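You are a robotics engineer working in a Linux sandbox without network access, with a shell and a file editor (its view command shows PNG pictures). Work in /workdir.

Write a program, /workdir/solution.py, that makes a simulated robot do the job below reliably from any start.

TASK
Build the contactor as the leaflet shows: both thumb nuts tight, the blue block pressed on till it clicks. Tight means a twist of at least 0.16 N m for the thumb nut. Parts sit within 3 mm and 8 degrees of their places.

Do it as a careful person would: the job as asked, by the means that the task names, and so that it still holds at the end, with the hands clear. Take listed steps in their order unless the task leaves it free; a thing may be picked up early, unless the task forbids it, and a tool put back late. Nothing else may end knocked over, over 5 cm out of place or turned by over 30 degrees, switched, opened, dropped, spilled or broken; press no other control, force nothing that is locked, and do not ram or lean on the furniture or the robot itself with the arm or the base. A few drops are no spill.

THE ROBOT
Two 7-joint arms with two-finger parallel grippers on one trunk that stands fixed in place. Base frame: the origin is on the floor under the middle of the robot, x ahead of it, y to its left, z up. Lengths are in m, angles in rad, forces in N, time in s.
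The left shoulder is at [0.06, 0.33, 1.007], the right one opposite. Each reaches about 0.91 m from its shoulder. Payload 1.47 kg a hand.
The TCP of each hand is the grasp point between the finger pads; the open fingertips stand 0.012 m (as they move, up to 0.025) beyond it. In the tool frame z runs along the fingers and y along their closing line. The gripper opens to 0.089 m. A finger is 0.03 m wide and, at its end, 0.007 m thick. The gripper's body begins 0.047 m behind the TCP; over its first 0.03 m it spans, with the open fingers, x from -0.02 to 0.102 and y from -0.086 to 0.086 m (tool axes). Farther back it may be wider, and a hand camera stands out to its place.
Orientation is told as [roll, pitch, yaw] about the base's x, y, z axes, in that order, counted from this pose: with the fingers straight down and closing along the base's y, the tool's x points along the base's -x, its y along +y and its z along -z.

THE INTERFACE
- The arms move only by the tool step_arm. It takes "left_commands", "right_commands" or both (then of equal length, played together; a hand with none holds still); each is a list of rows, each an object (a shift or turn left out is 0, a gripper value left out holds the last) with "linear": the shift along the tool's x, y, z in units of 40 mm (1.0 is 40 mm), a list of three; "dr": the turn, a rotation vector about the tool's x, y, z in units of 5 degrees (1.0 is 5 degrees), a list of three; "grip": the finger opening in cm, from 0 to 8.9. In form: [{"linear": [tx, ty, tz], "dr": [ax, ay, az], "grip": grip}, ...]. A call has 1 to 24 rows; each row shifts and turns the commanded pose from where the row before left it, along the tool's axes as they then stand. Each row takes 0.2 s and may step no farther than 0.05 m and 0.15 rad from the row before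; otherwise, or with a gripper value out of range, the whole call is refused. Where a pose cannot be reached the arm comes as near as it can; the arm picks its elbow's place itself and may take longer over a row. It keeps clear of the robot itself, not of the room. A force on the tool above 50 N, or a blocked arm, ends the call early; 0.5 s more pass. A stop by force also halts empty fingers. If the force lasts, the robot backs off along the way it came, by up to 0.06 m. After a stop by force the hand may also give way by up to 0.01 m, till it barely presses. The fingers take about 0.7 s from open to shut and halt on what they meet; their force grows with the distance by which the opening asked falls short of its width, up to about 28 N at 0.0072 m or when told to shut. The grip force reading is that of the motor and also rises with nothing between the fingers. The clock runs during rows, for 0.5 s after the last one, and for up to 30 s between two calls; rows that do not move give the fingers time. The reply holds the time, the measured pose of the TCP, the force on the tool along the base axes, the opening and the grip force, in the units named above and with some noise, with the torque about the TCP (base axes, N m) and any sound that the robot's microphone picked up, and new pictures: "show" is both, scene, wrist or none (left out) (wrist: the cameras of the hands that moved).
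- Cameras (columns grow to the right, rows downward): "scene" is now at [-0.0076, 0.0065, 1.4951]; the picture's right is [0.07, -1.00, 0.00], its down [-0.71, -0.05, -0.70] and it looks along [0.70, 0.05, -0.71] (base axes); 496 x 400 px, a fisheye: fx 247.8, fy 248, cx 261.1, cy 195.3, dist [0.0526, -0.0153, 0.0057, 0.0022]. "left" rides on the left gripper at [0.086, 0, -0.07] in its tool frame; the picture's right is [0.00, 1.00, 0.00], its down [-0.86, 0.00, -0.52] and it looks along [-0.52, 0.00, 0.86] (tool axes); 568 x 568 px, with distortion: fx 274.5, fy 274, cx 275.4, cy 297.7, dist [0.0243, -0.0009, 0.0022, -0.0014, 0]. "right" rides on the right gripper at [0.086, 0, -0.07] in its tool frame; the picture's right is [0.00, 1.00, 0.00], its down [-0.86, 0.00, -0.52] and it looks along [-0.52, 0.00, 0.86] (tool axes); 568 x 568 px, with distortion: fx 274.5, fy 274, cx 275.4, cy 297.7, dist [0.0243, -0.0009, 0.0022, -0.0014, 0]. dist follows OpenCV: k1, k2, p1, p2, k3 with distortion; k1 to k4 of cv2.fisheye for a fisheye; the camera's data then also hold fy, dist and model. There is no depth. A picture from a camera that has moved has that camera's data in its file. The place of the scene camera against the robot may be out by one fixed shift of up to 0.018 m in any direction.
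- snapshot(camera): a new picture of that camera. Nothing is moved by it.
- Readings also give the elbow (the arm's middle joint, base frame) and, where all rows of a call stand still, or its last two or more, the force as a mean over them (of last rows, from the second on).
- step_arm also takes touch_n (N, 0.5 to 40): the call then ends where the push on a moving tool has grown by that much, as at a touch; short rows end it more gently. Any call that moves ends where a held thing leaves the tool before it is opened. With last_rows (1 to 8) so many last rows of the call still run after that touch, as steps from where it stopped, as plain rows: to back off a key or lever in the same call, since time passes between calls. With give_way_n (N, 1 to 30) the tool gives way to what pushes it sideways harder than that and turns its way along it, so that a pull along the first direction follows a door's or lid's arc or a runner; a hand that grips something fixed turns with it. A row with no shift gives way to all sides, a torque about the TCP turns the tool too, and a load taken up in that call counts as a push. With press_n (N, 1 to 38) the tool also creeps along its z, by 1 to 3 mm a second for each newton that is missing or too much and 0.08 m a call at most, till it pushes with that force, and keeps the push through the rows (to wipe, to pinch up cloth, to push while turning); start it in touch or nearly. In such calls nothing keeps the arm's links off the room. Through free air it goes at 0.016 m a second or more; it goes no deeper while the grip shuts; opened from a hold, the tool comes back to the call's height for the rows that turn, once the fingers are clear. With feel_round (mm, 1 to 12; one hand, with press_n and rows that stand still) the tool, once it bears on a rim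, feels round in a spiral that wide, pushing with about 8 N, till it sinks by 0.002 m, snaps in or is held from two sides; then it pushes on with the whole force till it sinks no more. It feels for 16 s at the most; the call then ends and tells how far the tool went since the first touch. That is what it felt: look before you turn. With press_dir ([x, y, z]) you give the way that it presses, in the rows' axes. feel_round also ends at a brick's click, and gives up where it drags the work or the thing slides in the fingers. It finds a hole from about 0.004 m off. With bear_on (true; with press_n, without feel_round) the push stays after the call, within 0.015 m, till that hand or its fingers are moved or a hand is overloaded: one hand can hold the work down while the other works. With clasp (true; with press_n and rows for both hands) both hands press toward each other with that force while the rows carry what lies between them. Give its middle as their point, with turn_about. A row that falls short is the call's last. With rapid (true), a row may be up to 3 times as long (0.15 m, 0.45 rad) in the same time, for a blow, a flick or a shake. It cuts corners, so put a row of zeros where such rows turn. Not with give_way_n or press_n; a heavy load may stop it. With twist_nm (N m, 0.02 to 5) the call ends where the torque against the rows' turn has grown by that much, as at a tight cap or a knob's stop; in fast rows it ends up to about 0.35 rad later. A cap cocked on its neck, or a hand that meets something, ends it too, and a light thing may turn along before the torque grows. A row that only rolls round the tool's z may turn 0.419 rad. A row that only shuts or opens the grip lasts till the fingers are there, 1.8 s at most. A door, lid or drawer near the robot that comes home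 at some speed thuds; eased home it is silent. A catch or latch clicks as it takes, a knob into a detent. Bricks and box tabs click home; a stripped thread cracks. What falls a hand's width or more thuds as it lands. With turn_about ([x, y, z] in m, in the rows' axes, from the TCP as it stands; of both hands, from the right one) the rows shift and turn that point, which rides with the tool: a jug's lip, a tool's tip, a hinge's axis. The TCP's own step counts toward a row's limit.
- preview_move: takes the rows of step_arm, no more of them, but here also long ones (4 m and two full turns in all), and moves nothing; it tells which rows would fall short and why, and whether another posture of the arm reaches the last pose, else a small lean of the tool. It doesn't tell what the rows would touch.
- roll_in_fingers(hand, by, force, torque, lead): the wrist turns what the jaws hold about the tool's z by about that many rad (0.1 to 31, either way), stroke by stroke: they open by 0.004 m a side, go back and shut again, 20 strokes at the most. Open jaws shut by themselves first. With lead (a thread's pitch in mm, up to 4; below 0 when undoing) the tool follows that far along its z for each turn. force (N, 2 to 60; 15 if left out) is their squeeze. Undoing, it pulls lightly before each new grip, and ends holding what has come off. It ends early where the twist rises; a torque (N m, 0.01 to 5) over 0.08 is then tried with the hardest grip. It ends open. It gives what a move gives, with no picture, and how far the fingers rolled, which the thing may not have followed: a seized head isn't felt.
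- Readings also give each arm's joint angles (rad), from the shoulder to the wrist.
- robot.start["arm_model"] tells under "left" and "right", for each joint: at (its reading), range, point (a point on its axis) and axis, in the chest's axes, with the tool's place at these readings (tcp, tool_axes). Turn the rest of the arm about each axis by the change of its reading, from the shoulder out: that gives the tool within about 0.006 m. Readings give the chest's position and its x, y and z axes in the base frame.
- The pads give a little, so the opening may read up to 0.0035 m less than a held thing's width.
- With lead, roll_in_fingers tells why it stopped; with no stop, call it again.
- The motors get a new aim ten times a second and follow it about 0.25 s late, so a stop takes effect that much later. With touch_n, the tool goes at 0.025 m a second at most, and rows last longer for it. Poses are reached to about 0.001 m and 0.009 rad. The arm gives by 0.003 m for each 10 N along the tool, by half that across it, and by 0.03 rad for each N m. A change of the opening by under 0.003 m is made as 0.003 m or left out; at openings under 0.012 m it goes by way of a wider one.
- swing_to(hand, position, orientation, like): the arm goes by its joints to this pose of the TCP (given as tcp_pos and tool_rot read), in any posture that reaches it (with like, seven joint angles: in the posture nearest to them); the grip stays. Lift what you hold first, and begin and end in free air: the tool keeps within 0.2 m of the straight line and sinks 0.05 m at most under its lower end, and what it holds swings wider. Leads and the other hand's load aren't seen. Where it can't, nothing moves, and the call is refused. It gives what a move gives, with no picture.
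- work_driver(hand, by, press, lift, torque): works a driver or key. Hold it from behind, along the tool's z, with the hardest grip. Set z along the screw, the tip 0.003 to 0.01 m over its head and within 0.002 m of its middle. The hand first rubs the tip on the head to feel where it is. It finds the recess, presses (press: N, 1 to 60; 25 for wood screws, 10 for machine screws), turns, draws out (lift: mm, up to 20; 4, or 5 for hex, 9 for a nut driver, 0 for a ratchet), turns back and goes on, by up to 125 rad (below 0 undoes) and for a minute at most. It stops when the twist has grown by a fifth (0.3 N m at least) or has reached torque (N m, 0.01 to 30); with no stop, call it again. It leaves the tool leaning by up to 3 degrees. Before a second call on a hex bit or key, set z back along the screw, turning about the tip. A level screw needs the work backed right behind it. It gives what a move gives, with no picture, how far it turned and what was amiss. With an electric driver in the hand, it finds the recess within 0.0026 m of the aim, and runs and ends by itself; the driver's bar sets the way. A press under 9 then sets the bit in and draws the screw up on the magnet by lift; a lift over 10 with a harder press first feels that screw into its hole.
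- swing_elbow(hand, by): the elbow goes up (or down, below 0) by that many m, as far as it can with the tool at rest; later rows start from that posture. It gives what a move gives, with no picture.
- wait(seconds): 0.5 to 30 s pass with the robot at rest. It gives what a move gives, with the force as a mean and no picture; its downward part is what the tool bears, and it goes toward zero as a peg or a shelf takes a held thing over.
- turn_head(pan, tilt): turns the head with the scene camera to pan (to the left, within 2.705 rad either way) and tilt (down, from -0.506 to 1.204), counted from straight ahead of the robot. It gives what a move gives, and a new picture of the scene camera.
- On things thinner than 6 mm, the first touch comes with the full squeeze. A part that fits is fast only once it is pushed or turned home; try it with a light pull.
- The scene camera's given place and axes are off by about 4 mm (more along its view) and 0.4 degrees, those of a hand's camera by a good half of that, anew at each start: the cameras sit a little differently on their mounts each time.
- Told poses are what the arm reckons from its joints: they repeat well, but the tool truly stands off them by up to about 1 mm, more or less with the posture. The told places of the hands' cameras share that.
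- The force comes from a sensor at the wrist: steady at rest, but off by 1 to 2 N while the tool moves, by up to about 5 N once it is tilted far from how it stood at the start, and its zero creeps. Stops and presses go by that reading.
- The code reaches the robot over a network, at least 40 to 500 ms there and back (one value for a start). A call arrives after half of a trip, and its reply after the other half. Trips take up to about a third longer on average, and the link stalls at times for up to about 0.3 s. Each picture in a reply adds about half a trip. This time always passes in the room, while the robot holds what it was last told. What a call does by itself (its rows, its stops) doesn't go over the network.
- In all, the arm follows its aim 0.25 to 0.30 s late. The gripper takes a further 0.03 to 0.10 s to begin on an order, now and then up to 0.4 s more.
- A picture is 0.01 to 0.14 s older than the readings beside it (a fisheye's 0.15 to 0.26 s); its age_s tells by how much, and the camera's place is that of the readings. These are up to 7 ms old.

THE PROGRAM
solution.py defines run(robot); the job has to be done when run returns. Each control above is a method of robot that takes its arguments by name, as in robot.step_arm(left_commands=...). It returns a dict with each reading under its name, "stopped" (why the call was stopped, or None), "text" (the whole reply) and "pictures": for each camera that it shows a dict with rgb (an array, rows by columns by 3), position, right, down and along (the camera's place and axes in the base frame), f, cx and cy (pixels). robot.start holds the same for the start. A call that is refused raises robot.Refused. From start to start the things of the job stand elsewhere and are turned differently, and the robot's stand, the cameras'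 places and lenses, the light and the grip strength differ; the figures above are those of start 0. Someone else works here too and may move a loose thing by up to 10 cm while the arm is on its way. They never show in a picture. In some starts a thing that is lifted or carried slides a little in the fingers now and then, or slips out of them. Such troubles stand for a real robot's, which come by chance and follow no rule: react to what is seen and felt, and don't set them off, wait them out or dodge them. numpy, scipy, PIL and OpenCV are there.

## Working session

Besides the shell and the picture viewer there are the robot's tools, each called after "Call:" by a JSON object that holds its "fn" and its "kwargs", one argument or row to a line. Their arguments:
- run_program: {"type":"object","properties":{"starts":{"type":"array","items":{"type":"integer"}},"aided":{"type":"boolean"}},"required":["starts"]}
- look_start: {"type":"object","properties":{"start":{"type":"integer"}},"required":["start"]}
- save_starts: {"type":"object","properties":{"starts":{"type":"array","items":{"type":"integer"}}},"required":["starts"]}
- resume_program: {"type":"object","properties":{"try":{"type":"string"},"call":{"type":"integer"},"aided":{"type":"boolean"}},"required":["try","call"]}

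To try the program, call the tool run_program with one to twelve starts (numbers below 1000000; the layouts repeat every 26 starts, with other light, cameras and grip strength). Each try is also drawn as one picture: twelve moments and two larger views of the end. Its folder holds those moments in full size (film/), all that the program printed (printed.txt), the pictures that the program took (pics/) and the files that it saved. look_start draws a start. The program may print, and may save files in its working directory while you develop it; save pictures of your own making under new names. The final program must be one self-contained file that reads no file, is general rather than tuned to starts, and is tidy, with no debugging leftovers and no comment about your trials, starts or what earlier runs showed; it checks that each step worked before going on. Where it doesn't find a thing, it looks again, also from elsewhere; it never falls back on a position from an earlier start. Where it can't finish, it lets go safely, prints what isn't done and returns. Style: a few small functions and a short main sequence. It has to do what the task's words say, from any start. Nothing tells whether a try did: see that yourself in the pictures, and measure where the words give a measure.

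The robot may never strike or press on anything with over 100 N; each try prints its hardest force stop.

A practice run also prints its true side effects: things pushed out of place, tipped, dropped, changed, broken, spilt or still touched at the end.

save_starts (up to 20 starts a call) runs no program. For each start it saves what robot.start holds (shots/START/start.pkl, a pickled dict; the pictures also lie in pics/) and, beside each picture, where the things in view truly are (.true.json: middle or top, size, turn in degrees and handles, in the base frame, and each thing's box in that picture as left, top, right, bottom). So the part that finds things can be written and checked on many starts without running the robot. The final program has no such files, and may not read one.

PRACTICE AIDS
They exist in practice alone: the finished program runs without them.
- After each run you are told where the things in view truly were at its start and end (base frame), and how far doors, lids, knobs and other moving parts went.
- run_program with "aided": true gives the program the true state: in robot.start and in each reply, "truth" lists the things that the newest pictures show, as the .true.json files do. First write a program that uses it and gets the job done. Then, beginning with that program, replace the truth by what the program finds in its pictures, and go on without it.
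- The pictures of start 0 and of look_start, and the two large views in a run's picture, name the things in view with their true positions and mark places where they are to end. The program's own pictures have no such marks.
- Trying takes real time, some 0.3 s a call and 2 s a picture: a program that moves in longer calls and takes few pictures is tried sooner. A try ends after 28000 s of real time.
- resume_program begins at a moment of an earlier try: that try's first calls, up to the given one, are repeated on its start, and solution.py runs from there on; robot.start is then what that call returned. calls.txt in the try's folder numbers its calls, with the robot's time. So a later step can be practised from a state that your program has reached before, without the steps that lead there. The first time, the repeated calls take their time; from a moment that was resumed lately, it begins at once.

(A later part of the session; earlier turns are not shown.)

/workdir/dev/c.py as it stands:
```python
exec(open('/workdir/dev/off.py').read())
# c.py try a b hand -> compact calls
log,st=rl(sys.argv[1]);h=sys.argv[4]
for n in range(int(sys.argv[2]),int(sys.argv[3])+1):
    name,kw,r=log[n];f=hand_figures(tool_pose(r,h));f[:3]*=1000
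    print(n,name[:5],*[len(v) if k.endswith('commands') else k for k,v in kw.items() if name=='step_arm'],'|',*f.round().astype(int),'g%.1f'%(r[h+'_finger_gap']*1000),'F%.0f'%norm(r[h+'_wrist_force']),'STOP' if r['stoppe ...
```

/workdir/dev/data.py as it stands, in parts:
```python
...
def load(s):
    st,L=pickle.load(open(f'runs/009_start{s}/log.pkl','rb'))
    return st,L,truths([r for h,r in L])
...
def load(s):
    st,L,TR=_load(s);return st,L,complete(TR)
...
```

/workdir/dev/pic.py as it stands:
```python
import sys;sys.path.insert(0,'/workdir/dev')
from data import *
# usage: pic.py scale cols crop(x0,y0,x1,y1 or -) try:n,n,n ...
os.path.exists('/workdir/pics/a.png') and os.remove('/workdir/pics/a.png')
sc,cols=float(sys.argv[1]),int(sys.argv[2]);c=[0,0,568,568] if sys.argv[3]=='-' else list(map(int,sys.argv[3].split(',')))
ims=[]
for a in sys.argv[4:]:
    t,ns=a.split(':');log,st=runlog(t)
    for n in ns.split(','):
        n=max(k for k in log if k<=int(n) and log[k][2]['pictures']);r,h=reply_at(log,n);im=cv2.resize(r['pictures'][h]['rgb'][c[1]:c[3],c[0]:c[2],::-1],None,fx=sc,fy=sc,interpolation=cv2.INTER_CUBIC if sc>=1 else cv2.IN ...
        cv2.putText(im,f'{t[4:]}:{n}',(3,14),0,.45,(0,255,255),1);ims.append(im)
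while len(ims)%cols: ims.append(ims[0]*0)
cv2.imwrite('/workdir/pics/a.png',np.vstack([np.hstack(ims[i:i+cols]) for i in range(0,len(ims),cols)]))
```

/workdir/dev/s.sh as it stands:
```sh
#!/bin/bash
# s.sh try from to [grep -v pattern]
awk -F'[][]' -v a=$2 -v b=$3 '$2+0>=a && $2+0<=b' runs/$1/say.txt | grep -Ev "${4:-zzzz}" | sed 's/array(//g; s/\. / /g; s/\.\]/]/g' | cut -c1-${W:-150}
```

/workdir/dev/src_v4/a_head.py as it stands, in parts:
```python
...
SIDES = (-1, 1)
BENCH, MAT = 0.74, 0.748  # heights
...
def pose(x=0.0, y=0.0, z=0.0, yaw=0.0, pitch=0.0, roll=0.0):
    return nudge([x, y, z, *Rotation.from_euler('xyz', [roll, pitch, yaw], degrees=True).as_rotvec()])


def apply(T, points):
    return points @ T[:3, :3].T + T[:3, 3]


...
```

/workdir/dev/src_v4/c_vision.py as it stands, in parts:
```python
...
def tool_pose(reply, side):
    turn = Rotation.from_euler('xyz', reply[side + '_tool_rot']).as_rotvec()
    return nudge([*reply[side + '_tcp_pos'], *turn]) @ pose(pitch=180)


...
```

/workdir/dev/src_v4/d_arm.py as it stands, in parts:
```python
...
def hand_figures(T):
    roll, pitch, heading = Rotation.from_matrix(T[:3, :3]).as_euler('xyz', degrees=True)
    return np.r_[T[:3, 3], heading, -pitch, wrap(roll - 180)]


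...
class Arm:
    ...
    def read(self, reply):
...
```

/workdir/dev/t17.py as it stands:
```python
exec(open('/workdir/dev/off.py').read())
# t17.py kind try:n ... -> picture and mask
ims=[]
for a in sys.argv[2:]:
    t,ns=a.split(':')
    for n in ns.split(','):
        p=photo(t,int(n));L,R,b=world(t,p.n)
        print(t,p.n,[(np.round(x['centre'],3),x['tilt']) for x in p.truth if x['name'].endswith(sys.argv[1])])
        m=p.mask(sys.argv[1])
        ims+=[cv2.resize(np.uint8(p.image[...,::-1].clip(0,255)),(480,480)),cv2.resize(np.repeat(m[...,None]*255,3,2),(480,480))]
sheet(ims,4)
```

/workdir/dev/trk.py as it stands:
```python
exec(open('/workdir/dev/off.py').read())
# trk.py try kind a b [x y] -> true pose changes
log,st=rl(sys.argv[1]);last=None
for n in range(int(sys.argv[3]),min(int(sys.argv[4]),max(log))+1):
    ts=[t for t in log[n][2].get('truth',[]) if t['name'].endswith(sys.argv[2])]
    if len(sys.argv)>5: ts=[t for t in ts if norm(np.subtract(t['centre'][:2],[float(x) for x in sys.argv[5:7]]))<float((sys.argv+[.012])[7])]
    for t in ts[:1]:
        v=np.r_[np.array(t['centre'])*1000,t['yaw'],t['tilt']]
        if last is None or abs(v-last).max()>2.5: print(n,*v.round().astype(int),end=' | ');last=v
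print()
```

View /workdir/pics/a.png

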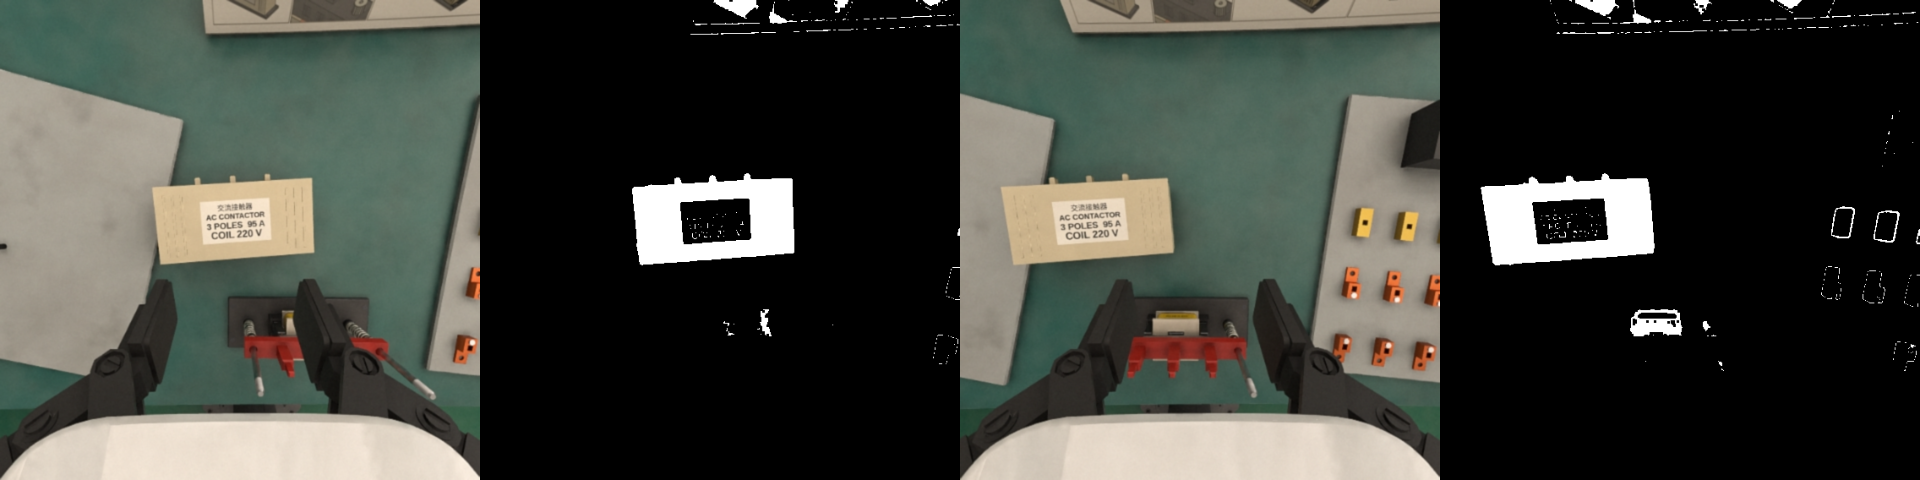

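```bash
cd /workdir && export OMP_NUM_THREADS=1 OPENBLAS_NUM_THREADS=1; bash dev/s.sh 025_start213 459 548 'locate (base|hous)|seated|====='; echo; bash dev/s.sh 025_start215 383 396 'locate (base|hous)|seated|====='; echo; bash dev/s.sh 025_start218 496 556 'locate (base|hous)|seated|====='
```

```text
[459] INJECT terminal 11 24 [644.5 -126.1 808.9 0 -0.1 -90.5]
[461] TROUBLE terminal it slipped out of the fingers
[473] locate terminal [629.8 9.9 816.3 0 0 -92.5] by [-0.8 -4.2 -2.9 -2.2] [0.32 0.46] [0.37 0.35 0.3 0.34 0.4 ] T[6 33.4 2.7] 3 0
[479] search terminal [0.65 -0.13] 0.71 [651.8 -130.5 749.4 -70.7 -90 0 ] T[1 -0.3 -2.4] 163 90
[482] locate terminal [654.5 -290.1 748.3 0 0 -90.6] by [-0.3 0.1 0 -0.2] [1] [1.03] T[0.3 -0.8 0.7] 1 0
[485] locate terminal [654.5 -290.6 749 0 0 -90.3] by [0.5 0 0.7 0.3] [0.98 0.97] [1.01] T[0.2 -0.4 0 ] 0 0
[488] gripped 0.0141 0.014 [-0.32 -0 0 ]
[490] carry 27 29 0.012
[493] slid [-0.1 -0.4 0.1 -0.1 0.1 0.1] [1.07 0.56 0.45 0.43 0.4 0.28 0.31] 0.0141 T[0.9 0.7 -0.1] 0 1
[495] slid [-0.1 -0.2 0 -0.1 0.1 0.1] [1.09 0.55 0.45 0.45 0.41 0.38 0.34] 0.0141 T[1.5 0.2 0.2] 0 1
[497] peck 0 [-0.2 -0.8 -0.3 -0.1 0 0 ]
[503] locate terminal [633.7 9.5 819.3 0 0 -90.4] by [-0.5 -0.4 0 -0.1] [1 0.99] [1.03] T[1 -0.4 -0.3] 0 0
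[505] via [600.8 -216.8 755 -70.7 -90 0 ] [19.31 -0 0 ] [19.31 -0 0 ]
[508] locate terminal [651.9 -130.6 749.4 -71.7 -90 0 ] by [0 0.1 -0.1 0 ] [1] [1.03] T[0.7 -0.2 -2.4] -174 90
[512] locate terminal [651.7 -130.5 747.9 -72.1 -90 0 ] by [-1.6 -0.1 0.1 0 ] [1 0.98] [1.02] T[0.9 -0.2 -0.9] 178 90
[516] gripped 0.0 0.011 [17.68 0.11 -0.17]
[516] TROUBLE terminal the fingers did not close on it
[529] locate terminal [629.9 -24.4 817 0 0 -92.4] by [-0.5 -4.1 -2.2 -2.1] [0.21 0.43] [0.31 0.28 0.21 0.23 0.33] T[4.9 33.7 2 ] 2 0
[535] search terminal [0.66 -0.12] 0.75 [652 -130.4 749.4 -69.8 -90 0 ] T[0.9 -0.4 -2.4] 166 90
[535] via [600.9 -216.9 755 -69.8 -90 0 ] [20.25 -0 0 ] [20.25 -0 0 ]
[538] locate terminal [651.9 -130.3 749.4 -72.1 -90 0 ] by [0 -0.1 0.1 0 ] [1] [1.03] T[0.7 -0.3 -2.4] 108 90
[542] locate terminal [651.7 -130.4 748.1 -72.1 -90 0 ] by [-1.3 -0.1 -0.1 0 ] [1 0.98] [1.02] T[0.8 -0.2 -1.1] 156 90
[546] gripped 0.0 0.011 [17.8 -0 0.11]
[546] TROUBLE terminal the fingers did not close on it

[383] locate terminal [669.3 231.7 748.7 0 0 98.2] by [-0.2 2.8 0.7 -0.6] [0.64 0.54] [0.55 0.38 0.37 0.39 0.59] T[-7.1 0.2 0.3] -0 0
[386] gripped 0.0141 0.014 [8.23 -0 -0.11]
[388] carry 22 27 0.0
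[390] slid [0 0.1 0 -0.1 0 0 ] [0.54 0.44 0.23 0.29 0.2 0.23 0.1 ] 0.0141 T[-6.7 1.4 0.3] -0 0
[392] slid [0 0.1 0 0 0 0 ] [0.58 0.51 0.25 0.31 0.29 0.26 0.17] 0.0141 T[-6.3 1.3 -0.5] 0 0
[394] peck 0 [-0.7 -0.2 8.4 0.1 -0.1 -0.1]

[496] INJECT terminal 14 27 [604.8 -139.4 796.3 0 0.2 115.8]
[498] TROUBLE terminal it slipped out of the fingers
[510] locate terminal [597.2 -21.9 817.7 0 0 91 ] by [4.4 -0.6 -1.1 0.8] [0.26 0.28] [0.23 0.27 0.21 0.23 0.23] T[-0.9 30 1.3] -1 0
[516] search terminal [0.6 -0.14] 0.83 [603.9 -142 740.2 0 0 75.2] T[0.1 -0.6 0.8] -0 0
[516] via [611 -191.6 748 0 0 75.2] [75.23 20 0 ] [75.23 20 0 ]
[519] locate terminal [603.9 -142.4 740.2 0 0 75.6] by [-0.4 -0.1 0 0.3] [0.99] [1.02] T[0.1 -0.1 0.8] -1 0
[523] locate terminal [603.6 -142.4 740.3 0 0 75.3] by [0 0.4 0.1 -0.3] [0.99 0.96] [1] T[0.5 -0.2 0.7] -0 0
[526] gripped 0.018 0.0355 [75.38 20.17 -0.29]
[528] carry 4 23 -0.024
[536] locate terminal [608 -190.8 748 0 0 75.2] by [-0.1 3.1 0 -0.1] [0.72] [0.64 0.41 0.43 0.5 0.72] T[-6 1.2 1 ] -0 0
[539] locate terminal [608.1 -191.2 749.5 0 0 74.7] by [-0.3 -0.2 1.5 -0.5] [0.72 0.54] [0.66 0.4 0.37 0.49 0.65] T[-6.1 1.5 -0.5] 0 0
[542] gripped 0.0139 0.014 [-15.39 -0.11 -0.11]
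[544] carry 20 26 0.0
[546] slid [0.1 -0.1 0 0.1 0 0.1] [0.65 0.38 0.38 0.21 0.24 0.27 0.19] 0.0139 T[-7.4 -0.8 -0.6] -0 0
[548] slid [0 -0.2 0 0.1 0 0.1] [0.7 0.34 0.38 0.29 0.3 0.33 0.2 ] 0.0139 T[-7.3 -0.7 -0.7] -0 0
[550] peck 0 [-0.2 -0.4 8.7 0.2 0.1 -0.2]
[553] peck 1 [-0.1 -0.3 8.8 0.4 -0.4 0.4]
[556] peck 2 [-0.2 0.2 8.8 0.3 -0.4 -0.2]
```

```bash
cd /workdir && export OMP_NUM_THREADS=1 OPENBLAS_NUM_THREADS=1; python dev/c.py 025_start213 510 518 right j; python dev/pic.py .8 4 - 025_start213:508,512 025_start214:372,376;  bash dev/s.sh 025_start214 349 500 'locate (base|hous)|seated|=====|slid|peck'
```

```text
510 step_ 24 touch_n | 656 -124 796 18 0 0 g22.0 F0   [0.197, 0.747, 0.178, 1.477, -0.15, 0.937, 0.101]
511 step_ 1 touch_n | 656 -124 792 18 0 0 g22.0 F0   [0.197, 0.754, 0.178, 1.478, -0.152, 0.929, 0.101]
512 step_ 1 show | 656 -124 792 18 0 0 g22.0 F0   [0.197, 0.754, 0.178, 1.478, -0.152, 0.929, 0.101]
513 step_ 1 | 656 -124 792 18 0 0 g22.0 F0   [0.197, 0.754, 0.178, 1.478, -0.152, 0.929, 0.101]
514 step_ 5 touch_n | 655 -124 778 18 0 0 g22.0 F1 STOP  [0.199, 0.768, 0.175, 1.499, -0.155, 0.885, 0.105]
515 step_ 1 | 656 -123 780 18 0 0 g22.0 F0   [0.202, 0.768, 0.173, 1.494, -0.159, 0.89, 0.11]
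516 step_ 2 | 656 -123 780 18 0 0 g0.0 F0   [0.204, 0.768, 0.171, 1.494, -0.157, 0.89, 0.117]
517 step_ 2 | 656 -123 780 18 0 0 g7.9 F0   [0.204, 0.768, 0.171, 1.494, -0.157, 0.89, 0.117]
518 step_ 5 | 655 -123 966 18 0 0 g7.9 F1   [0.204, 0.579, 0.194, 1.257, -0.112, 1.314, 0.086]
[349] INJECT carrier 19 27 [649.2 74.3 833.3 0.1 0.2 -93.7]
[351] TROUBLE carrier it slipped out of the fingers
[363] locate carrier [618.1 8 791.5 0 0 -90.3] by [-0.2 3.1 -2.2 -0.1] [0.17 0.25] [0.18 0.2 0.19 0.21 0.11] T[54.9 64 -51 ] 2 0
[369] search carrier [0.65 0.07] 0.77 [674.6 72.7 740.7 0 0 92.2] T[-1.6 -0.7 -0.2] -0 0
[369] via [650 310 748 0 0 -87.8] [92.19 -0 0 ] [92.19 -0 0 ]
[372] locate carrier [673.7 72.5 740.7 0 0 -87.8] by [0.2 -1 0 0 ] [0.94] [0.97] T[-0.7 -0.5 -0.2] -0 0
[375] locate carrier [673.6 72.5 740.6 0 0 -87.8] by [0 -0.1 -0.1 0 ] [0.94 0.92] [0.96] T[-0.6 -0.5 -0.1] -0 0
[378] TROUBLE carrier the fingers did not get round it
[390] locate carrier [618.1 8.2 792.6 0 0 -90 ] by [-0.2 3.2 -1.3 0.2] [0.18 0.29] [0.21 0.21 0.21 0.23 0.12] T[54.9 63.8 -52.1] 2 0
[396] search carrier [0.67 0.07] 0.88 [674.3 72.4 740.7 0 0 92.3] T[-1.3 -0.4 -0.2] -0 0
[396] via [650 310 748 0 0 -87.7] [-87.67 -0 0 ] [-87.67 -0 0 ]
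[399] locate carrier [674.4 72.4 740.7 0 0 -87.8] by [0.1 0.1 0 -0.1] [0.86] [0.89 0.53 0.86 0.44 0.38] T[-1.4 -0.4 -0.2] -0 0
[403] locate carrier [674.2 72.4 740.9 0 0 -87.8] by [0 -0.2 0.2 0 ] [0.85 0.79] [0.84 0.67 0.56 0.38 0.34] T[-1.2 -0.4 -0.4] -0 0
[406] TROUBLE carrier the fingers did not get round it
[418] locate carrier [617.9 8.1 791.4 0 0 -89.8] by [-0.2 3.1 -2.4 0.4] [0.22 0.25] [0.19 0.19 0.15 0.23 0.1 ] T[55.1 63.9 -50.9] 2 0
[424] search carrier [0.67 0.07] 0.87 [674.3 72.6 741 0 0 92.3] T[-1.3 -0.6 -0.5] -0 0
[424] via [650 310 748 0 0 -87.7] [92.33 10 -0 ] [92.33 10 -0 ]
[427] locate carrier [673.7 72.6 741 0 0 -87.8] by [0 -0.5 0 -0.2] [0.9] [0.93] T[-0.7 -0.6 -0.5] -0 0
[430] locate carrier [673.7 72.6 741.1 0 0 -87.8] by [0.1 0 0.1 0 ] [0.9 0.92] [0.94] T[-0.7 -0.6 -0.6] -0 0
[433] TROUBLE carrier the fingers did not get round it
[445] locate carrier [617.7 8.2 791.9 0 0 -90 ] by [-0.2 3 -2.2 0.2] [0.2 0.27] [0.19 0.2 0.16 0.23 0.09] T[55.3 63.8 -51.4] 2 0
[451] search carrier [0.67 0.07] 0.86 [674.1 72.6 740.9 0 0 92.3] T[-1.1 -0.6 -0.4] -0 0
[451] via [650 310 748 0 0 -87.7] [-87.69 10 -0 ] [-87.69 10 -0 ]
[454] locate carrier [674.4 72.4 740.9 0 0 -87.8] by [0.2 0.2 0 -0.1] [0.88] [0.91] T[-1.4 -0.4 -0.4] -0 0
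[457] locate carrier [674.2 72.4 740.9 0 0 -87.8] by [0 -0.2 0 0 ] [0.89 0.74] [0.83 0.64 0.57 0.41 0.36] T[-1.2 -0.4 -0.4] -0 0
[460] TROUBLE carrier the fingers did not get round it
[472] locate carrier [617.8 8.3 792.2 0 0 -89.9] by [-0.3 3.1 -1.6 0.2] [0.18 0.27] [0.17 0.18 0.19 0.22 0.1 ] T[55.2 63.7 -51.7] 2 0
[478] search carrier [0.67 0.07] 0.88 [674.3 72.6 740.9 0 0 92.3] T[-1.3 -0.6 -0.4] -0 0
[478] via [650 310 748 0 0 -87.7] [-87.69 20 0 ] [-87.69 20 0 ]
[481] locate carrier [674.4 72.5 740.9 0 0 -87.8] by [0.2 0 0 -0.1] [1] [1.03] T[-1.4 -0.5 -0.4] -0 0
[484] locate carrier [674.1 72.5 741.2 0 0 -87.8] by [0 -0.3 0.3 0 ] [0.97 0.81] [0.89 0.68 0.58 0.43 0.45] T[-1.1 -0.5 -0.7] -0 0
[487] gripped 0.0099 0.01 [-87.7 20 -0.17]
[489] carry 17 31 0.024
[498] locate carrier [650.1 310.1 748 0 0 -87.9] by [-0.1 0.1 0 -0.2] [0.77] [0.8 0.37 0.29 0.41 0.6 ] T[-1.1 -1.1 0.5] -0 0
```

View /workdir/pics/a.png

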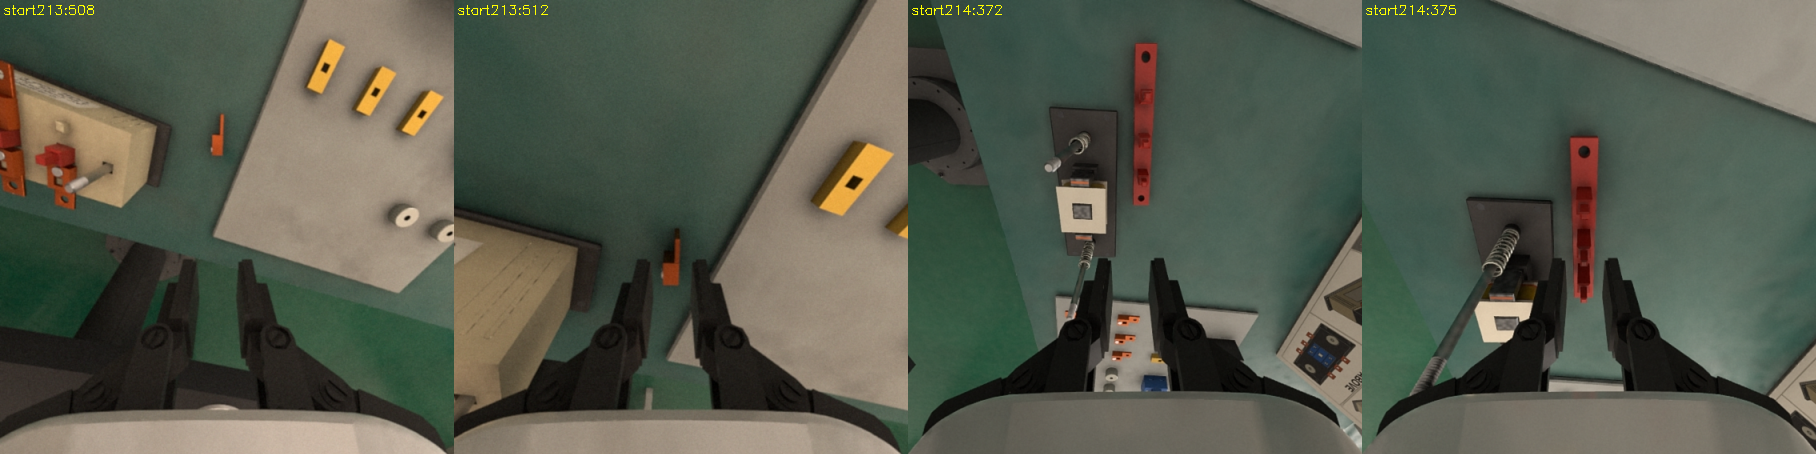

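```bash
cd /workdir && export OMP_NUM_THREADS=1 OPENBLAS_NUM_THREADS=1; cat > dev/t19.py <<'E'
exec(open('/workdir/dev/off.py').read())
# stud tips in the tool frame at empty-handed touches / free passes
free=[]
for f in sorted(glob.glob('/workdir/runs/02[3-9]_*/log.pkl')):
    t=f.split('/')[3];log,st=pickle.load(open(f,'rb'));base=None;seen=set()
    for n,(name,kw,r) in log.items():
        for x in r.get('truth',[]):
            if x['name'].endswith('base'): base=pose(*x['centre'][:2],BENCH,x['yaw'])
        if name!='step_arm' or base is None: continue
        h='left' if 'left_commands' in kw else 'right'
        T=tool_pose(r,h);P=apply(inv(T)@base,np.array([[s*.062,0,.128] for s in SIDES]))*1000
        P=[p for p in P if p[2]<-40 and np.hypot(*p[:2])<130]
        if r['stopped'] and r[h+'_grasp_force']<8 and P and 'left the tool' not in r['stopped']:
            k=tuple((np.array(P)/8).round().ravel())
            if k not in seen: print(t[:3],t[9:],n,h[0],'gap',round(r[h+'_finger_gap']*1000),'tilt',hand_figures(T)[4].round(),*[p.round() for p in P])
            seen.add(k)
        elif not r['stopped']: free+=[(*p,r[h+'_finger_gap']*1000,h=='left') for p in P]
F=np.array(free);F=F[(abs(F[:,0])<45)&(abs(F[:,1])<95)&(F[:,2]<-55)]
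print(np.unique((F/[6,4,8,10,1]).round()*[6,4,8,10,1],axis=0).astype(int).tolist())
E
python dev/t19.py
```

```text
023 100 1050 r gap 36 tilt 4.0 [ -85.  -28. -102.]
025 212 113 l gap 30 tilt -0.0 [  6. -66. -42.]
025 212 137 l gap 30 tilt -0.0 [ -5.  66. -42.]
025 213 514 r gap 22 tilt 0.0 [-14. -79. -90.]
025 219 496 r gap 26 tilt -0.0 [ 28. -71. -88.]
[[-42, -88, -72, 30, 0], [-42, -88, -64, 30, 0], [-42, -84, -56, 20, 1], [-42, -76, -152, 20, 0], [-42, -64, -104, 20, 1], [-42, -64, -104, 30, 1], [-42, -64, -96, 20, 1], [-42, -64, -88, 30, 1], [-42, -60, -88, 20, 1], [-42, -60, -88, 30, 1], [-36, -88, -64, 20, 1], [-36, -84, -64, 20, 1], [-36, -64, -176, 30, 0], [-36, -64, -96, 70, 1], [-36, -64, -80, 80, 1], [-36, -60, -96, 80, 1], [-36, 60, -112, 70, 1], [-36, 60, -112, 80, 1], [-36, 60, -96, 70, 1], [-36, 60, -80, 80, 1], [-36, 64, -96, 80, 1], [-36, 88, -88, 20, 1], [-36, 88, -80, 30, 1], [-30, -64, -112, 70, 1], [-30, -64, -112, 80, 1], [-30, 68, -184, 20, 1], [-30, 88, -104, 20, 1], [-30, 88, -104, 30, 1], [-30, 88, -96, 30, 1], [-24, -88, -88, 30, 1], [-24, -88, -56, 30, 1], [-24, -84, -88, 20, 1], [-24, -84, -72, 20, 1], [-24, -84, -64, 30, 1], [-24, -84, -56, 30, 1], [-24, 56, -160, 10, 1], [-18, -84, -64, 30, 1], [-18, -80, -88, 0, 0], [-18, -80, -88, 10, 0], [-18, -80, -88, 20, 0], [-18, -80, -80, 20, 0], [-18, -80, -72, 20, 0], [-18, -76, -88, 0, 0], [-18, -76, -88, 10, 0], [-18, -76, -88, 20, 0], [-18, -76, -80, 20, 0], [-18, -76, -72, 20, 0], [-18, -64, -184, 40, 0], [-12, -76, -168, 20, 0], [-12, -76, -168, 30, 0], [-12, -76, -72, 20, 0], [-12, 56, -168, 20, 1], [-12, 92, -96, 70, 1], [-12, 92, -96, 80, 1], [-12, 92, -88, 70, 1], [-12, 92, -80, 80, 1], [-12, 92, -72, 80, 1], [18, -92, -72, 10, 0], [18, -92, -56, 20, 0], [18, -88, -96, 10, 0], [18, -88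, -96, 30, 0], [18, -88, -80, 10, 0], [18, -88, -72, 30, 0], [18, -64, -64, 30, 1], [18, 60, -64, 10, 1], [18, 60, -64, 20, 1], [24, -92, -56, 10, 0], [24, -64, -96, 20, 1], [24, -64, -96, 30, 1], [24, -64, -80, 20, 1], [24, -64, -80, 30, 1], [30, -92, -96, 30, 0], [30, -92, -80, 10, 0], [30, -92, -72, 30, 0], [30, -88, -96, 10, 0], [30, -88, -96, 30, 0], [30, -88, -80, 10, 0], [30, -88, -72, 30, 0], [30, -76, -72, 20, 0], [30, -76, -64, 20, 0], [30, -72, -88, 30, 0], [30, -72, -72, 20, 1], [30, -72, -72, 30, 0], [30, -68, -88, 20, 1], [30, -68, -88, 30, 1], [30, -68, -64, 20, 1], [30, -68, -56, 30, 1], [36, -76, -72, 10, 0], [36, -76, -72, 20, 0], [36, -76, -72, 30, 0], [36, -76, -64, 30, 0], [42, -80, -136, 40, 0], [42, -76, -88, 10, 0], [42, -76, -88, 20, 0], [42, -76, -88, 30, 0], [42, -76, -80, 10, 0], [42, -76, -72, 30, 0], [42, -72, -72, 10, 0], [42, -72, -64, 30, 0], [42, -68, -88, 10, 0], [42, -68, -88, 30, 0], [42, -68, -88, 60, 0], [42, -68, -88, 70, 0], [42, -68, -72, 60, 0]]
```

```bash
cd /workdir && python - <<'E'
import cv2,numpy as np,glob
a=cv2.imread('start0/pics/000_scene.png');print(a.shape)
fs=sorted(glob.glob('runs/025_start213/film/*.png'));b=cv2.imread(fs[0]);print(b.shape)
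c=cv2.imread(sorted(glob.glob('runs/025_start214/film/*.png'))[0])
h,w=b.shape[:2]
cv2.imwrite('pics/a.png',np.hstack([cv2.resize(x[h//8:h*7//8,w//5:w*9//10],None,fx=2.4,fy=2.4,interpolation=cv2.INTER_CUBIC) for x in (b,c)]))
E
```

```text
(400, 496, 3)
(400, 640, 3)
```

View /workdir/pics/a.png

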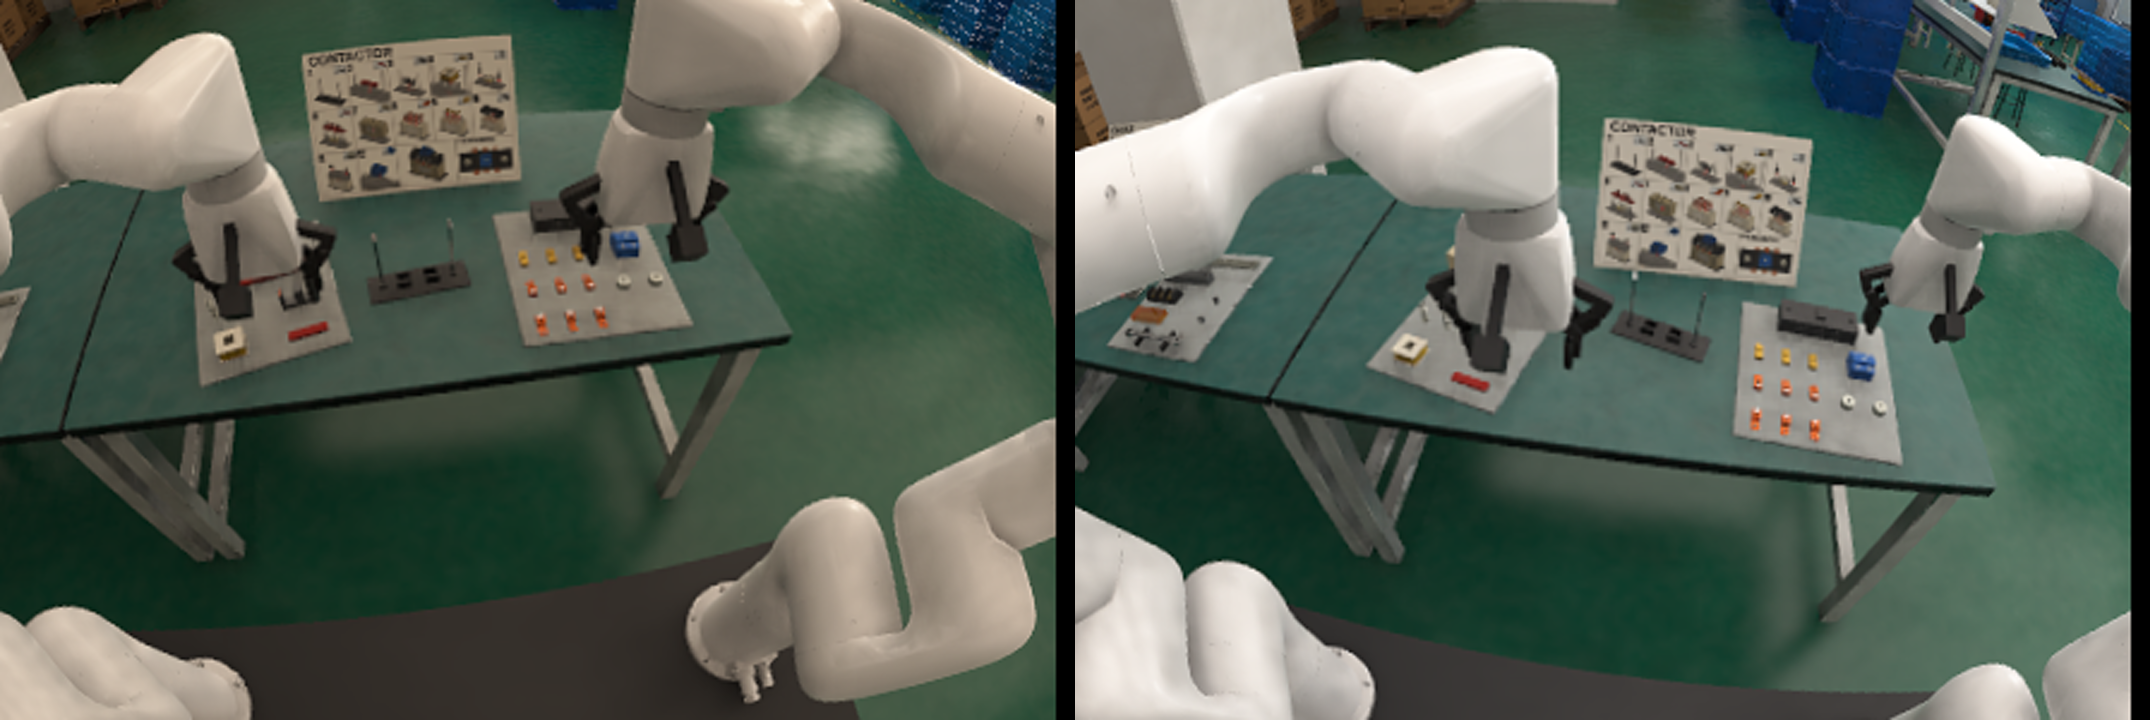

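```bash
cd /workdir && export OMP_NUM_THREADS=1 OPENBLAS_NUM_THREADS=1; bash dev/s.sh 025_start212 140 800 'locate (base|hous)|seated|=====|peck [1-9]| None None' | grep -v "slid.*\[1\." | head -70
```

```text
[150] locate pad [616.6 7 758.7 0 0 -90 ] by [0.1 1.1 13.1 0.2] [0.77 0.53] [0.62 0.45 0.44 0.31 0.64]
[156] search pad [0.68 0.08] 0.9 [679.3 84.3 739.8 0 0 -71.6]
[159] locate pad [679.4 84.4 739.8 0 0 -70.9] by [0 0.1 0 0.7] [0.96] [0.99]
[163] locate pad [679.4 84.3 739.4 0 0 -71.2] by [0.1 -0.1 -0.5 -0.2] [0.95 0.92] [0.96]
[166] gripped 0.018 0.018 [108.61 7.91 0 ]
[168] carry 18 20 0.036
[170] slid [0.2 0.2 -0.1 0 0.1 0 ] [0.97 0.78 0.39 0.41 0.22 0.21 0.23] 0.018 T[1 -0.2 1.4] -0 180
[175] peck 0 [0.3 0.8 3.8 -0.1 -0.2 0.1]
[183] slid [0 0 0 0 0 0] [0.22 0 0 0 0 0 0 ] 0.018 T[0.8 0 1.4] 0 179
[214] slid [0 0 0 0 0 0] [0.15 0 0 0 0 0 0 ] 0.018 T[0.5 -0.3 1.1] 0 180
[276] slid [0 0 0 0 0 0] [0.15 0 0 0 0 0 0 ] 0.018 T[0.7 0 1.1] -0 179
[297] TROUBLE pad it does not go down onto its seat
[298] carry 22 37 0.0
[315] locate pad [616.6 7 759 0 0 -90.1] by [0.1 1.1 13.4 0.1] [0.68 0.63] [0.69 0.42 0.45 0.31 0.66] T[-25.6 221 -10.5] 0 180
[321] search pad [0.59 0.23] 0.86 [590.1 228.1 747.3 0 0 89.8] T[0.9 -0.1 1.2] 0 180
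[324] locate pad [589.9 228.1 747.3 0 0 -90.1] by [0 -0.2 0 0.1] [1] [1.03] T[1.1 -0.1 1.2] 0 180
[328] locate pad [589.9 228 747.9 0 0 -90.1] by [0.1 0 0.7 0 ] [1 0.93] [0.99] T[1.1 0 0.6] 0 180
[331] gripped 0.018 0.018 [89.87 0.17 0 ]
[333] carry 23 24 0.072
[337] slid [-0.1 -0.1 0 0 0 0 ] [0.93 0.83 0.75 0.86 0.86 0.07 0.07] 0.018 T[0.9 0.4 0.8] -0 180
[339] peck 0 [-0.1 0.8 2.7 0 0.2 0.1]
[348] locate pad [615.7 7.3 744.2 0 0 -90.4] by [-0.2 0 -1.4 -0.2] [1 0.98] [1.02]
[353] locate core [656.7 219.1 748.6 0 0 -97.9] by [-0.3 0.3 0 -0.6] [0.82] [0.85 0.7 0.68 0.82 0.8 ]
[356] locate core [656.4 219.1 748.8 0 0 -97.3] by [0.1 -0.3 0.2 0.6] [0.78 0.73] [0.78 0.67 0.6 0.55 0.76]
[359] gripped 0.018 0.018 [82.83 -0 0 ]
[361] carry 22 20 0.084
[362] INJECT core 13 20 [683.1 40.5 771.4 0.1 0.1 -90.1]
[364] TROUBLE core it slipped out of the fingers
[376] locate core [617.5 6.9 747.1 0 0 -90.2] by [0.2 1.9 -6.6 -0.1] [0.16 0.5 ] [0.27 0.25 0.31 0.32 0.24] T[46.5 29.1 -12 ] -4 78
[382] search core [0.68 0.04] 0.45 [682.1 35.2 752.5 90 0 -94.9] T[-0.3 -0.7 0.5] 1 78
[382] via [596.1 506.8 749 -90 0 160.1] [10.11 -0 0 ] [85.11 -0 0 ]
[385] locate core [682.6 35.4 752.5 -90 0 85.2] by [0.2 0 -0.4 0 ] [0.84] [0.87 0.84 0.84 0.79 0.84] T[-0.7 -0.9 0.5] 1 78
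[388] locate core [682.7 35.2 752.5 -90 0 85.3] by [-0.1 -0.1 -0.2 0 ] [0.83 0.35] [0.59 0.54 0.46 0.45 0.54] T[-0.9 -0.7 0.5] 1 78
[391] gripped 0.072 0.0749 [10 -0 -0.11]
[393] carry 28 45 -0.024
[405] search core [0.59 0.49] 0.6 [593.3 505.2 747.8 90 0 -12.4] T[0.6 0.3 1.2] 0 90
[405] via [620 190 752.1 0 0 167.6] [-102.43 -35 -0 ] [-102.43 55 -0 ]
[408] locate core [593.3 505 747.8 -90 0 167.3] by [-0.1 0 0.2 0 ] [0.74] [0.68 0.68 0.72 0.71 0.74] T[0.6 0.5 1.2] 1 90
[412] locate core [593.2 504.8 748.4 -90 0 167.5] by [0.1 -0.5 0.2 0 ] [0.72 0.58] [0.66 0.66 0.43 0.25 0.24] T[0.7 0.7 0.6] 0 90
[415] gripped 0.068 0.068 [-102.59 -35.29 0 ]
[417] carry 17 27 -0.024
[429] search core [0.62 0.19] 0.71 [620 191.2 748.1 0 0 167.6] T[1 -0.2 0 ] 0 0
[432] locate core [620 190.9 748.1 0 0 167 ] by [0 0.3 0 -0.6] [0.93] [0.96] T[1 0.1 0 ] 1 0
[435] locate core [620 191.5 747.3 0 0 167.7] by [0.1 -0.7 -0.8 0.7] [0.89 0.83] [0.89 0.86 0.66 0.6 0.64] T[1 -0.5 0.8] 0 0
[438] gripped 0.018 0.018 [-12.18 0.17 -0.11]
[440] carry 26 28 0.084
[443] slid [0 0.2 0 0.1 -0.1 0.1] [0.49 0.3 0.26 0.17 0.23 0.28 0.22] 0.0187 T[-2.5 -3.9 -12.5] -2 16
[446] slid [0.3 0 0 0.1 0.1 0 ] [0.4 0.19 0.18 0.2 0.23 0.31 0.29] 0.0187 T[-2.8 -4.3 -12.5] -2 15
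[448] peck 0 [0.5 0.3 26.6 0 -0.2 0.2]
[456] slid [0.1 0 -12.8 0.3 -0.1 0 ] [0.35 0.18 0.21 0.23 0.29 0.39 0.38] 0.0187 T[-2.5 -4.6 -12.4] -2 15
[487] slid [-0.1 0.4 0 -0.1 0 0.2] [0.35 0.21 0.22 0.27 0.29 0.28 0.25] 0.0184 T[-2.2 -5 -11.8] -2 14
[497] slid [0 0.3 0 -0.1 0 0.3] [0.39 0.2 0.26 0.3 0.28 0.27 0.3 ] 0.0184 T[-2.6 -4.9 -12.8] -2 14
[528] slid [-0.1 0 -14.7 0.3 -0.1 0 ] [0.4 0.22 0.19 0.26 0.35 0.4 0.46] 0.0184 T[-2.6 -5.1 -11.9] -2 13
[528] TROUBLE slide
[538] slid [-0.1 -0.1 0.1 0 -0.1 -0.1] [0.53 0.3 0.18 0.14 0.27 0.26 0.29] 0.0184 T[-2.3 -5.5 2.5] -1 14
[569] slid [0.3 0.1 0.1 0 -0.1 -0.1] [0.51 0.25 0.13 0.2 0.29 0.23 0.29] 0.0184 T[-2.7 -4.8 2.9] -1 13
[600] slid [0 -0.2 0 0.1 0.1 0.1] [0.55 0.32 0.3 0.34 0.33 0.38 0.47] 0.0184 T[-2.2 -5.9 2.3] -1 13
[631] slid [-0.2 0 0 0.1 -0.2 -0.2] [0.53 0.3 0.24 0.24 0.26 0.23 0.25] 0.0184 T[-2.4 -5.7 2.2] -0 12
[643] TROUBLE core it slipped out of the fingers
[656] locate core [612 -0.8 757.3 0 0 -90.4] by [0.6 0.9 3.6 -0.1] [0.33 0.3 ] [0.34 0.21 0.27 0.31 0.28] T[6 -0.2 -5.2] 0 61
[692] search core [0.8 -0.06] 0.05 [786.7 -242.8 756.1 131.3 -1.2 45.2] T[-178.4 251.1 25.7] 45 61
[700] search core [0.6 0.24] 0.06 [729 284.4 765.3 139.7 6 58.3] T[-120.1 -278.1 18.3] 32 61
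[716] search core [0.8 0.24] 0.06 [793.3 285.5 827.3 150.2 28.4 -116.1] T[-170.6 -297 -43.6] 26 61
[724] search core [0.8 -0.24] 0.25 [776.8 -283.7 823 178.6 -2.3 -93.1] T[-158.4 283.4 -35.2] 3 61
[730] search core [0.78 -0.28] 0.25 [773.3 -270.5 812.7 175.9 40.9 84.1] T[-155.3 281.2 -29.2] 6 61
[746] search core [0.6 -0.44] 0.08 [723.6 -342.4 790.9 152.6 -20.3 95.6] T[-113.3 335.1 -6 ] -6 61
[754] search core [0.8 0.44] 0.15 [798.5 291.1 788.5 -82.6 90 0 ] T[-182.8 -309.8 -18.5] -86 61
[762] search core [0.8 -0.44] 0.18 [771.7 -354.3 790.3 178.4 6.3 -94 ] T[-153.4 351.3 -2.5] 4 61
[762] via [586.3 -386.9 797.7 -175.9 -40.9 -170.9] [-3.22 10 -0 ] [-78.22 10 0 ]
[765] locate core [776.1 -272.4 812.7 -175.9 -40.9 -93.8] by [1.2 -2.9 1.3 -1.6] [0.26] [0.24 0.22 0.19 0.26 0.06] T[-158.6 283.1 -29.2] 4 61
```

```bash
cd /workdir && export OMP_NUM_THREADS=1 OPENBLAS_NUM_THREADS=1; bash dev/s.sh 025_start215 1079 1400 'locate (base|hous|cover)|=====|peck [1-9]|slid|roll| 0 None None'| head -50;  python dev/trk.py 025_start215 nut 1079 1400 .75 0 .3
```

```text
[1079] INJECT nut 17 29 [624.9 -153.5 796.3 0 0.1 -89.8]
[1081] TROUBLE nut it slipped out of the fingers
[1093] locate nut [613.5 -56.1 857.7 0 0 -90.1] by [0.1 0.6 0.5 0 ] [0.25 0.34] [0.32 0.13 0.11 0.24 0.24] T[-0.5 126 -3.7] 0 0
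[1093] seated False 0.29 [0 0 3 0 0 0]
[1099] search nut [0.62 -0.15] 0.2 [628.3 -154 758.7 -171.6 90 0 ] T[3.6 0 -3.8] -0 0
[1177] TROUBLE nut it was not found
[1189] locate nut [613.5 -56.4 853.9 0 0 -90.1] by [0.3 0.7 -0.1 -0.1] [0.3 0.14] [0.25 0.18 0.15 0.18 0.21] T[-0.5 126.4 0.1] 0 0
[1189] seated False 0.29 [0 0 0 0 0 0]
[1285] TROUBLE nut it was not found
[1297] locate nut [614.8 -55.5 854.7 0 0 -89.9] by [-0.5 1.9 -2.4 0.2] [0.25 0.35] [0.26 0.08 0.16 0.29 0.25] T[-1.8 125.5 -0.7] -0 0
[1297] seated False 0.29 [0 0 3 0 0 0]
[1303] search nut [0.74 -0.01] 0.42 [626.5 -152.3 750.3 0 0 -0.2] T[-1.5 -0.7 -2.3] 0 0
[1309] search nut [0.63 -0.15] 0.31 [625.4 -153.9 747.3 0 0 4.9] T[-0.4 0.9 0.7] 0 0
1079 613 70 861 -113 0 | 
```

```bash
cd /workdir && export OMP_NUM_THREADS=1 OPENBLAS_NUM_THREADS=1; cat > dev/st2.py <<'E'
import glob,re,sys,collections,numpy as np
d=collections.defaultdict(list)
for f in sorted(glob.glob(f'/workdir/runs/{sys.argv[1]}_*/say.txt')):
    k=None;pe=0;L=open(f).readlines();t=f.split('/')[3];t=t[1:3]+'_'+t[9:]
    for i,l in enumerate(L):
        if '=====' in l:
            pe=0
            if 'trouble' not in l: k=l.split()[2]
        if ' peck ' in l: pe=1
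        g=re.findall(r'\[([^\]]*)\]',l);v=lambda s:[float(x) for x in s.split()]
        if ' slid ' in l and not pe and k!='spring':
            bad=len(g)>3 and np.linalg.norm(v(g[3]))>4
            d['hold',k].append((max(v(g[2])),f'{t}:{g[0]}'+'!'*bool(bad)))
        if ' seated ' in l and pe and '=====' in ''.join(L[i+1:i+7]) and 'TROUBLE' not in L[i+1]:
            d['seat',k].append((v(re.findall(r'\[([^\]]*)\]',L[i-1])[3])[-1],f'{t}:{g[0]}'))
            d['colour',k].append((float(l.split()[3]),f'{t}:{g[0]}'))
            o=v(g[1]);d['off',k].append((-round(max(np.hypot(*o[:2]),o[2]),1),f'{t}:{g[0]}'))
for k in sorted(d):
    s=sorted(d[k]);print(*k,len(s),'med',s[len(s)//2][0],*[f'{a}({b})' if j<2 else f'{a}'+'!'*('!' in b) for j,(a,b) in enumerate(s[:5])])
E
python dev/st2.py '02[345]'; python dev/t17.py nut 025_start215:1095,1305
```

```text
colour block 13 med 0.73 0.65(24_205:1000) 0.67(25_210:1081) 0.72 0.72 0.73
colour bridge 60 med 0.84 0.8(23_100:769) 0.8(24_202:564) 0.8 0.81 0.81
colour carrier 24 med 0.93 0.91(24_201:248) 0.91(24_203:402) 0.92 0.92 0.92
colour coil 27 med 0.65 0.59(23_106:206) 0.61(24_202:165) 0.61 0.61 0.62
colour core 28 med 0.72 0.64(23_100:133) 0.65(23_46:150) 0.67 0.68 0.68
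colour cover 14 med 0.88 0.85(24_205:876) 0.86(25_210:926) 0.87 0.87 0.88
colour housing 23 med 0.83 0.8(25_219:340) 0.81(24_205:434) 0.82 0.82 0.82
colour nut 27 med 0.92 0.88(24_203:988) 0.9(24_203:941) 0.9 0.9 0.91
colour pad 30 med 0.9 0.87(23_47:230) 0.87(25_213:99) 0.88 0.88 0.88
colour spring 50 med 0.81 0.68(23_31:209) 0.7(24_204:209) 0.72 0.74 0.75
colour terminal 131 med 0.74 0.69(24_207:445) 0.7(25_210:466) 0.7 0.7 0.71
hold block 26 med 0.9 0.62(24_207:896!) 0.63(24_200:1125) 0.72 0.81! 0.86
hold bridge 122 med 1.1 0.42(23_31:954) 0.53(23_31:952) 0.95 0.96 0.97
hold carrier 48 med 1.03 0.8(23_102:237!) 0.8(24_205:226!) 0.87 0.93! 0.94
hold coil 54 med 1.12 1.0(25_214:268!) 1.05(24_3:174) 1.07 1.08 1.08
hold core 58 med 0.86 0.4(25_212:446!) 0.49(25_212:443!) 0.61 0.7 0.73
hold cover 33 med 0.87 0.45(25_215:959) 0.48(24_207:643) 0.49 0.54 0.58
hold housing 51 med 1.05 0.27(25_217:314!) 0.91(24_3:312) 0.99 1.0 1.01
hold nut 58 med 1.05 0.59(23_100:1200) 0.68(23_100:1197) 0.92 0.94 0.96
hold pad 62 med 1.0 0.15(25_212:173) 0.59(25_214:124!) 0.78 0.8 0.82
hold terminal 266 med 1.08 0.54(25_215:390!) 0.55(23_32:765) 0.58! 0.59 0.64
off block 13 med -0.9 -1.5(25_210:1081) -1.1(24_204:764) -1.0 -1.0 -1.0
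off bridge 60 med -1.0 -2.1(23_100:828) -1.9(24_205:691) -1.8 -1.7 -1.7
off carrier 24 med -0.6 -1.0(23_31:261) -1.0(25_215:265) -0.9 -0.8 -0.8
off coil 27 med -1.1 -2.1(23_106:206) -1.9(23_104:266) -1.7 -1.5 -1.5
off core 28 med -0.4 -2.0(23_46:150) -0.6(23_100:133) -0.6 -0.5 -0.5
off cover 14 med -0.9 -1.2(24_203:872) -1.1(24_200:987) -1.1 -1.0 -1.0
off housing 23 med -0.7 -1.0(24_205:434) -0.9(23_100:312) -0.9 -0.9 -0.9
off nut 27 med -0.7 -1.2(25_216:1207) -1.1(25_210:1024) -1.1 -1.0 -1.0
off pad 30 med -1.0 -1.8(24_201:99) -1.7(23_104:151) -1.7 -1.7 -1.6
off spring 50 med -1.3 -2.0(25_213:180) -2.0(25_213:209) -1.9 -1.9 -1.9
off terminal 131 med -0.5 -0.8(24_27:578) -0.8(25_217:448) -0.7 -0.7 -0.7
seat block 13 med 0.99 0.92(24_202:766) 0.93(24_205:1000) 0.96 0.97 0.97
seat bridge 60 med 1.0 0.95(23_32:884) 0.96(25_215:787) 0.96 0.97 0.97
seat carrier 24 med 0.82 0.7(23_102:252) 0.7(24_204:262) 0.74 0.74 0.76
seat coil 27 med 1.0 0.99(23_32:152) 0.99(24_207:189) 1.0 1.0 1.0
seat core 28 med 0.75 0.48(23_46:150) 0.69(23_106:173) 0.69 0.7 0.7
seat cover 14 med 0.74 0.67(23_100:1007) 0.67(24_3:753) 0.68 0.68 0.71
seat housing 23 med 0.83 0.76(23_102:327) 0.77(24_205:434) 0.78 0.79 0.79
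seat nut 27 med 0.95 0.81(23_100:1096) 0.84(25_210:980) 0.84 0.86 0.86
seat pad 30 med 0.98 0.78(23_44:109) 0.81(25_214:132) 0.87 0.87 0.88
seat spring 50 med 0.7 0.6(23_100:218) 0.61(25_219:241) 0.62 0.62 0.63
seat terminal 131 med 0.99 0.93(25_210:375) 0.94(24_205:484) 0.94 0.95 0.95
025_start215 1095 [(array([0.61, 0.07, 0.86]), 0), (array([ 0.62, -0.15,  0.76]), 0)]
025_start215 1305 [(array([0.61, 0.07, 0.86]), 0), (array([ 0.62, -0.15,  0.76]), 0)]
```

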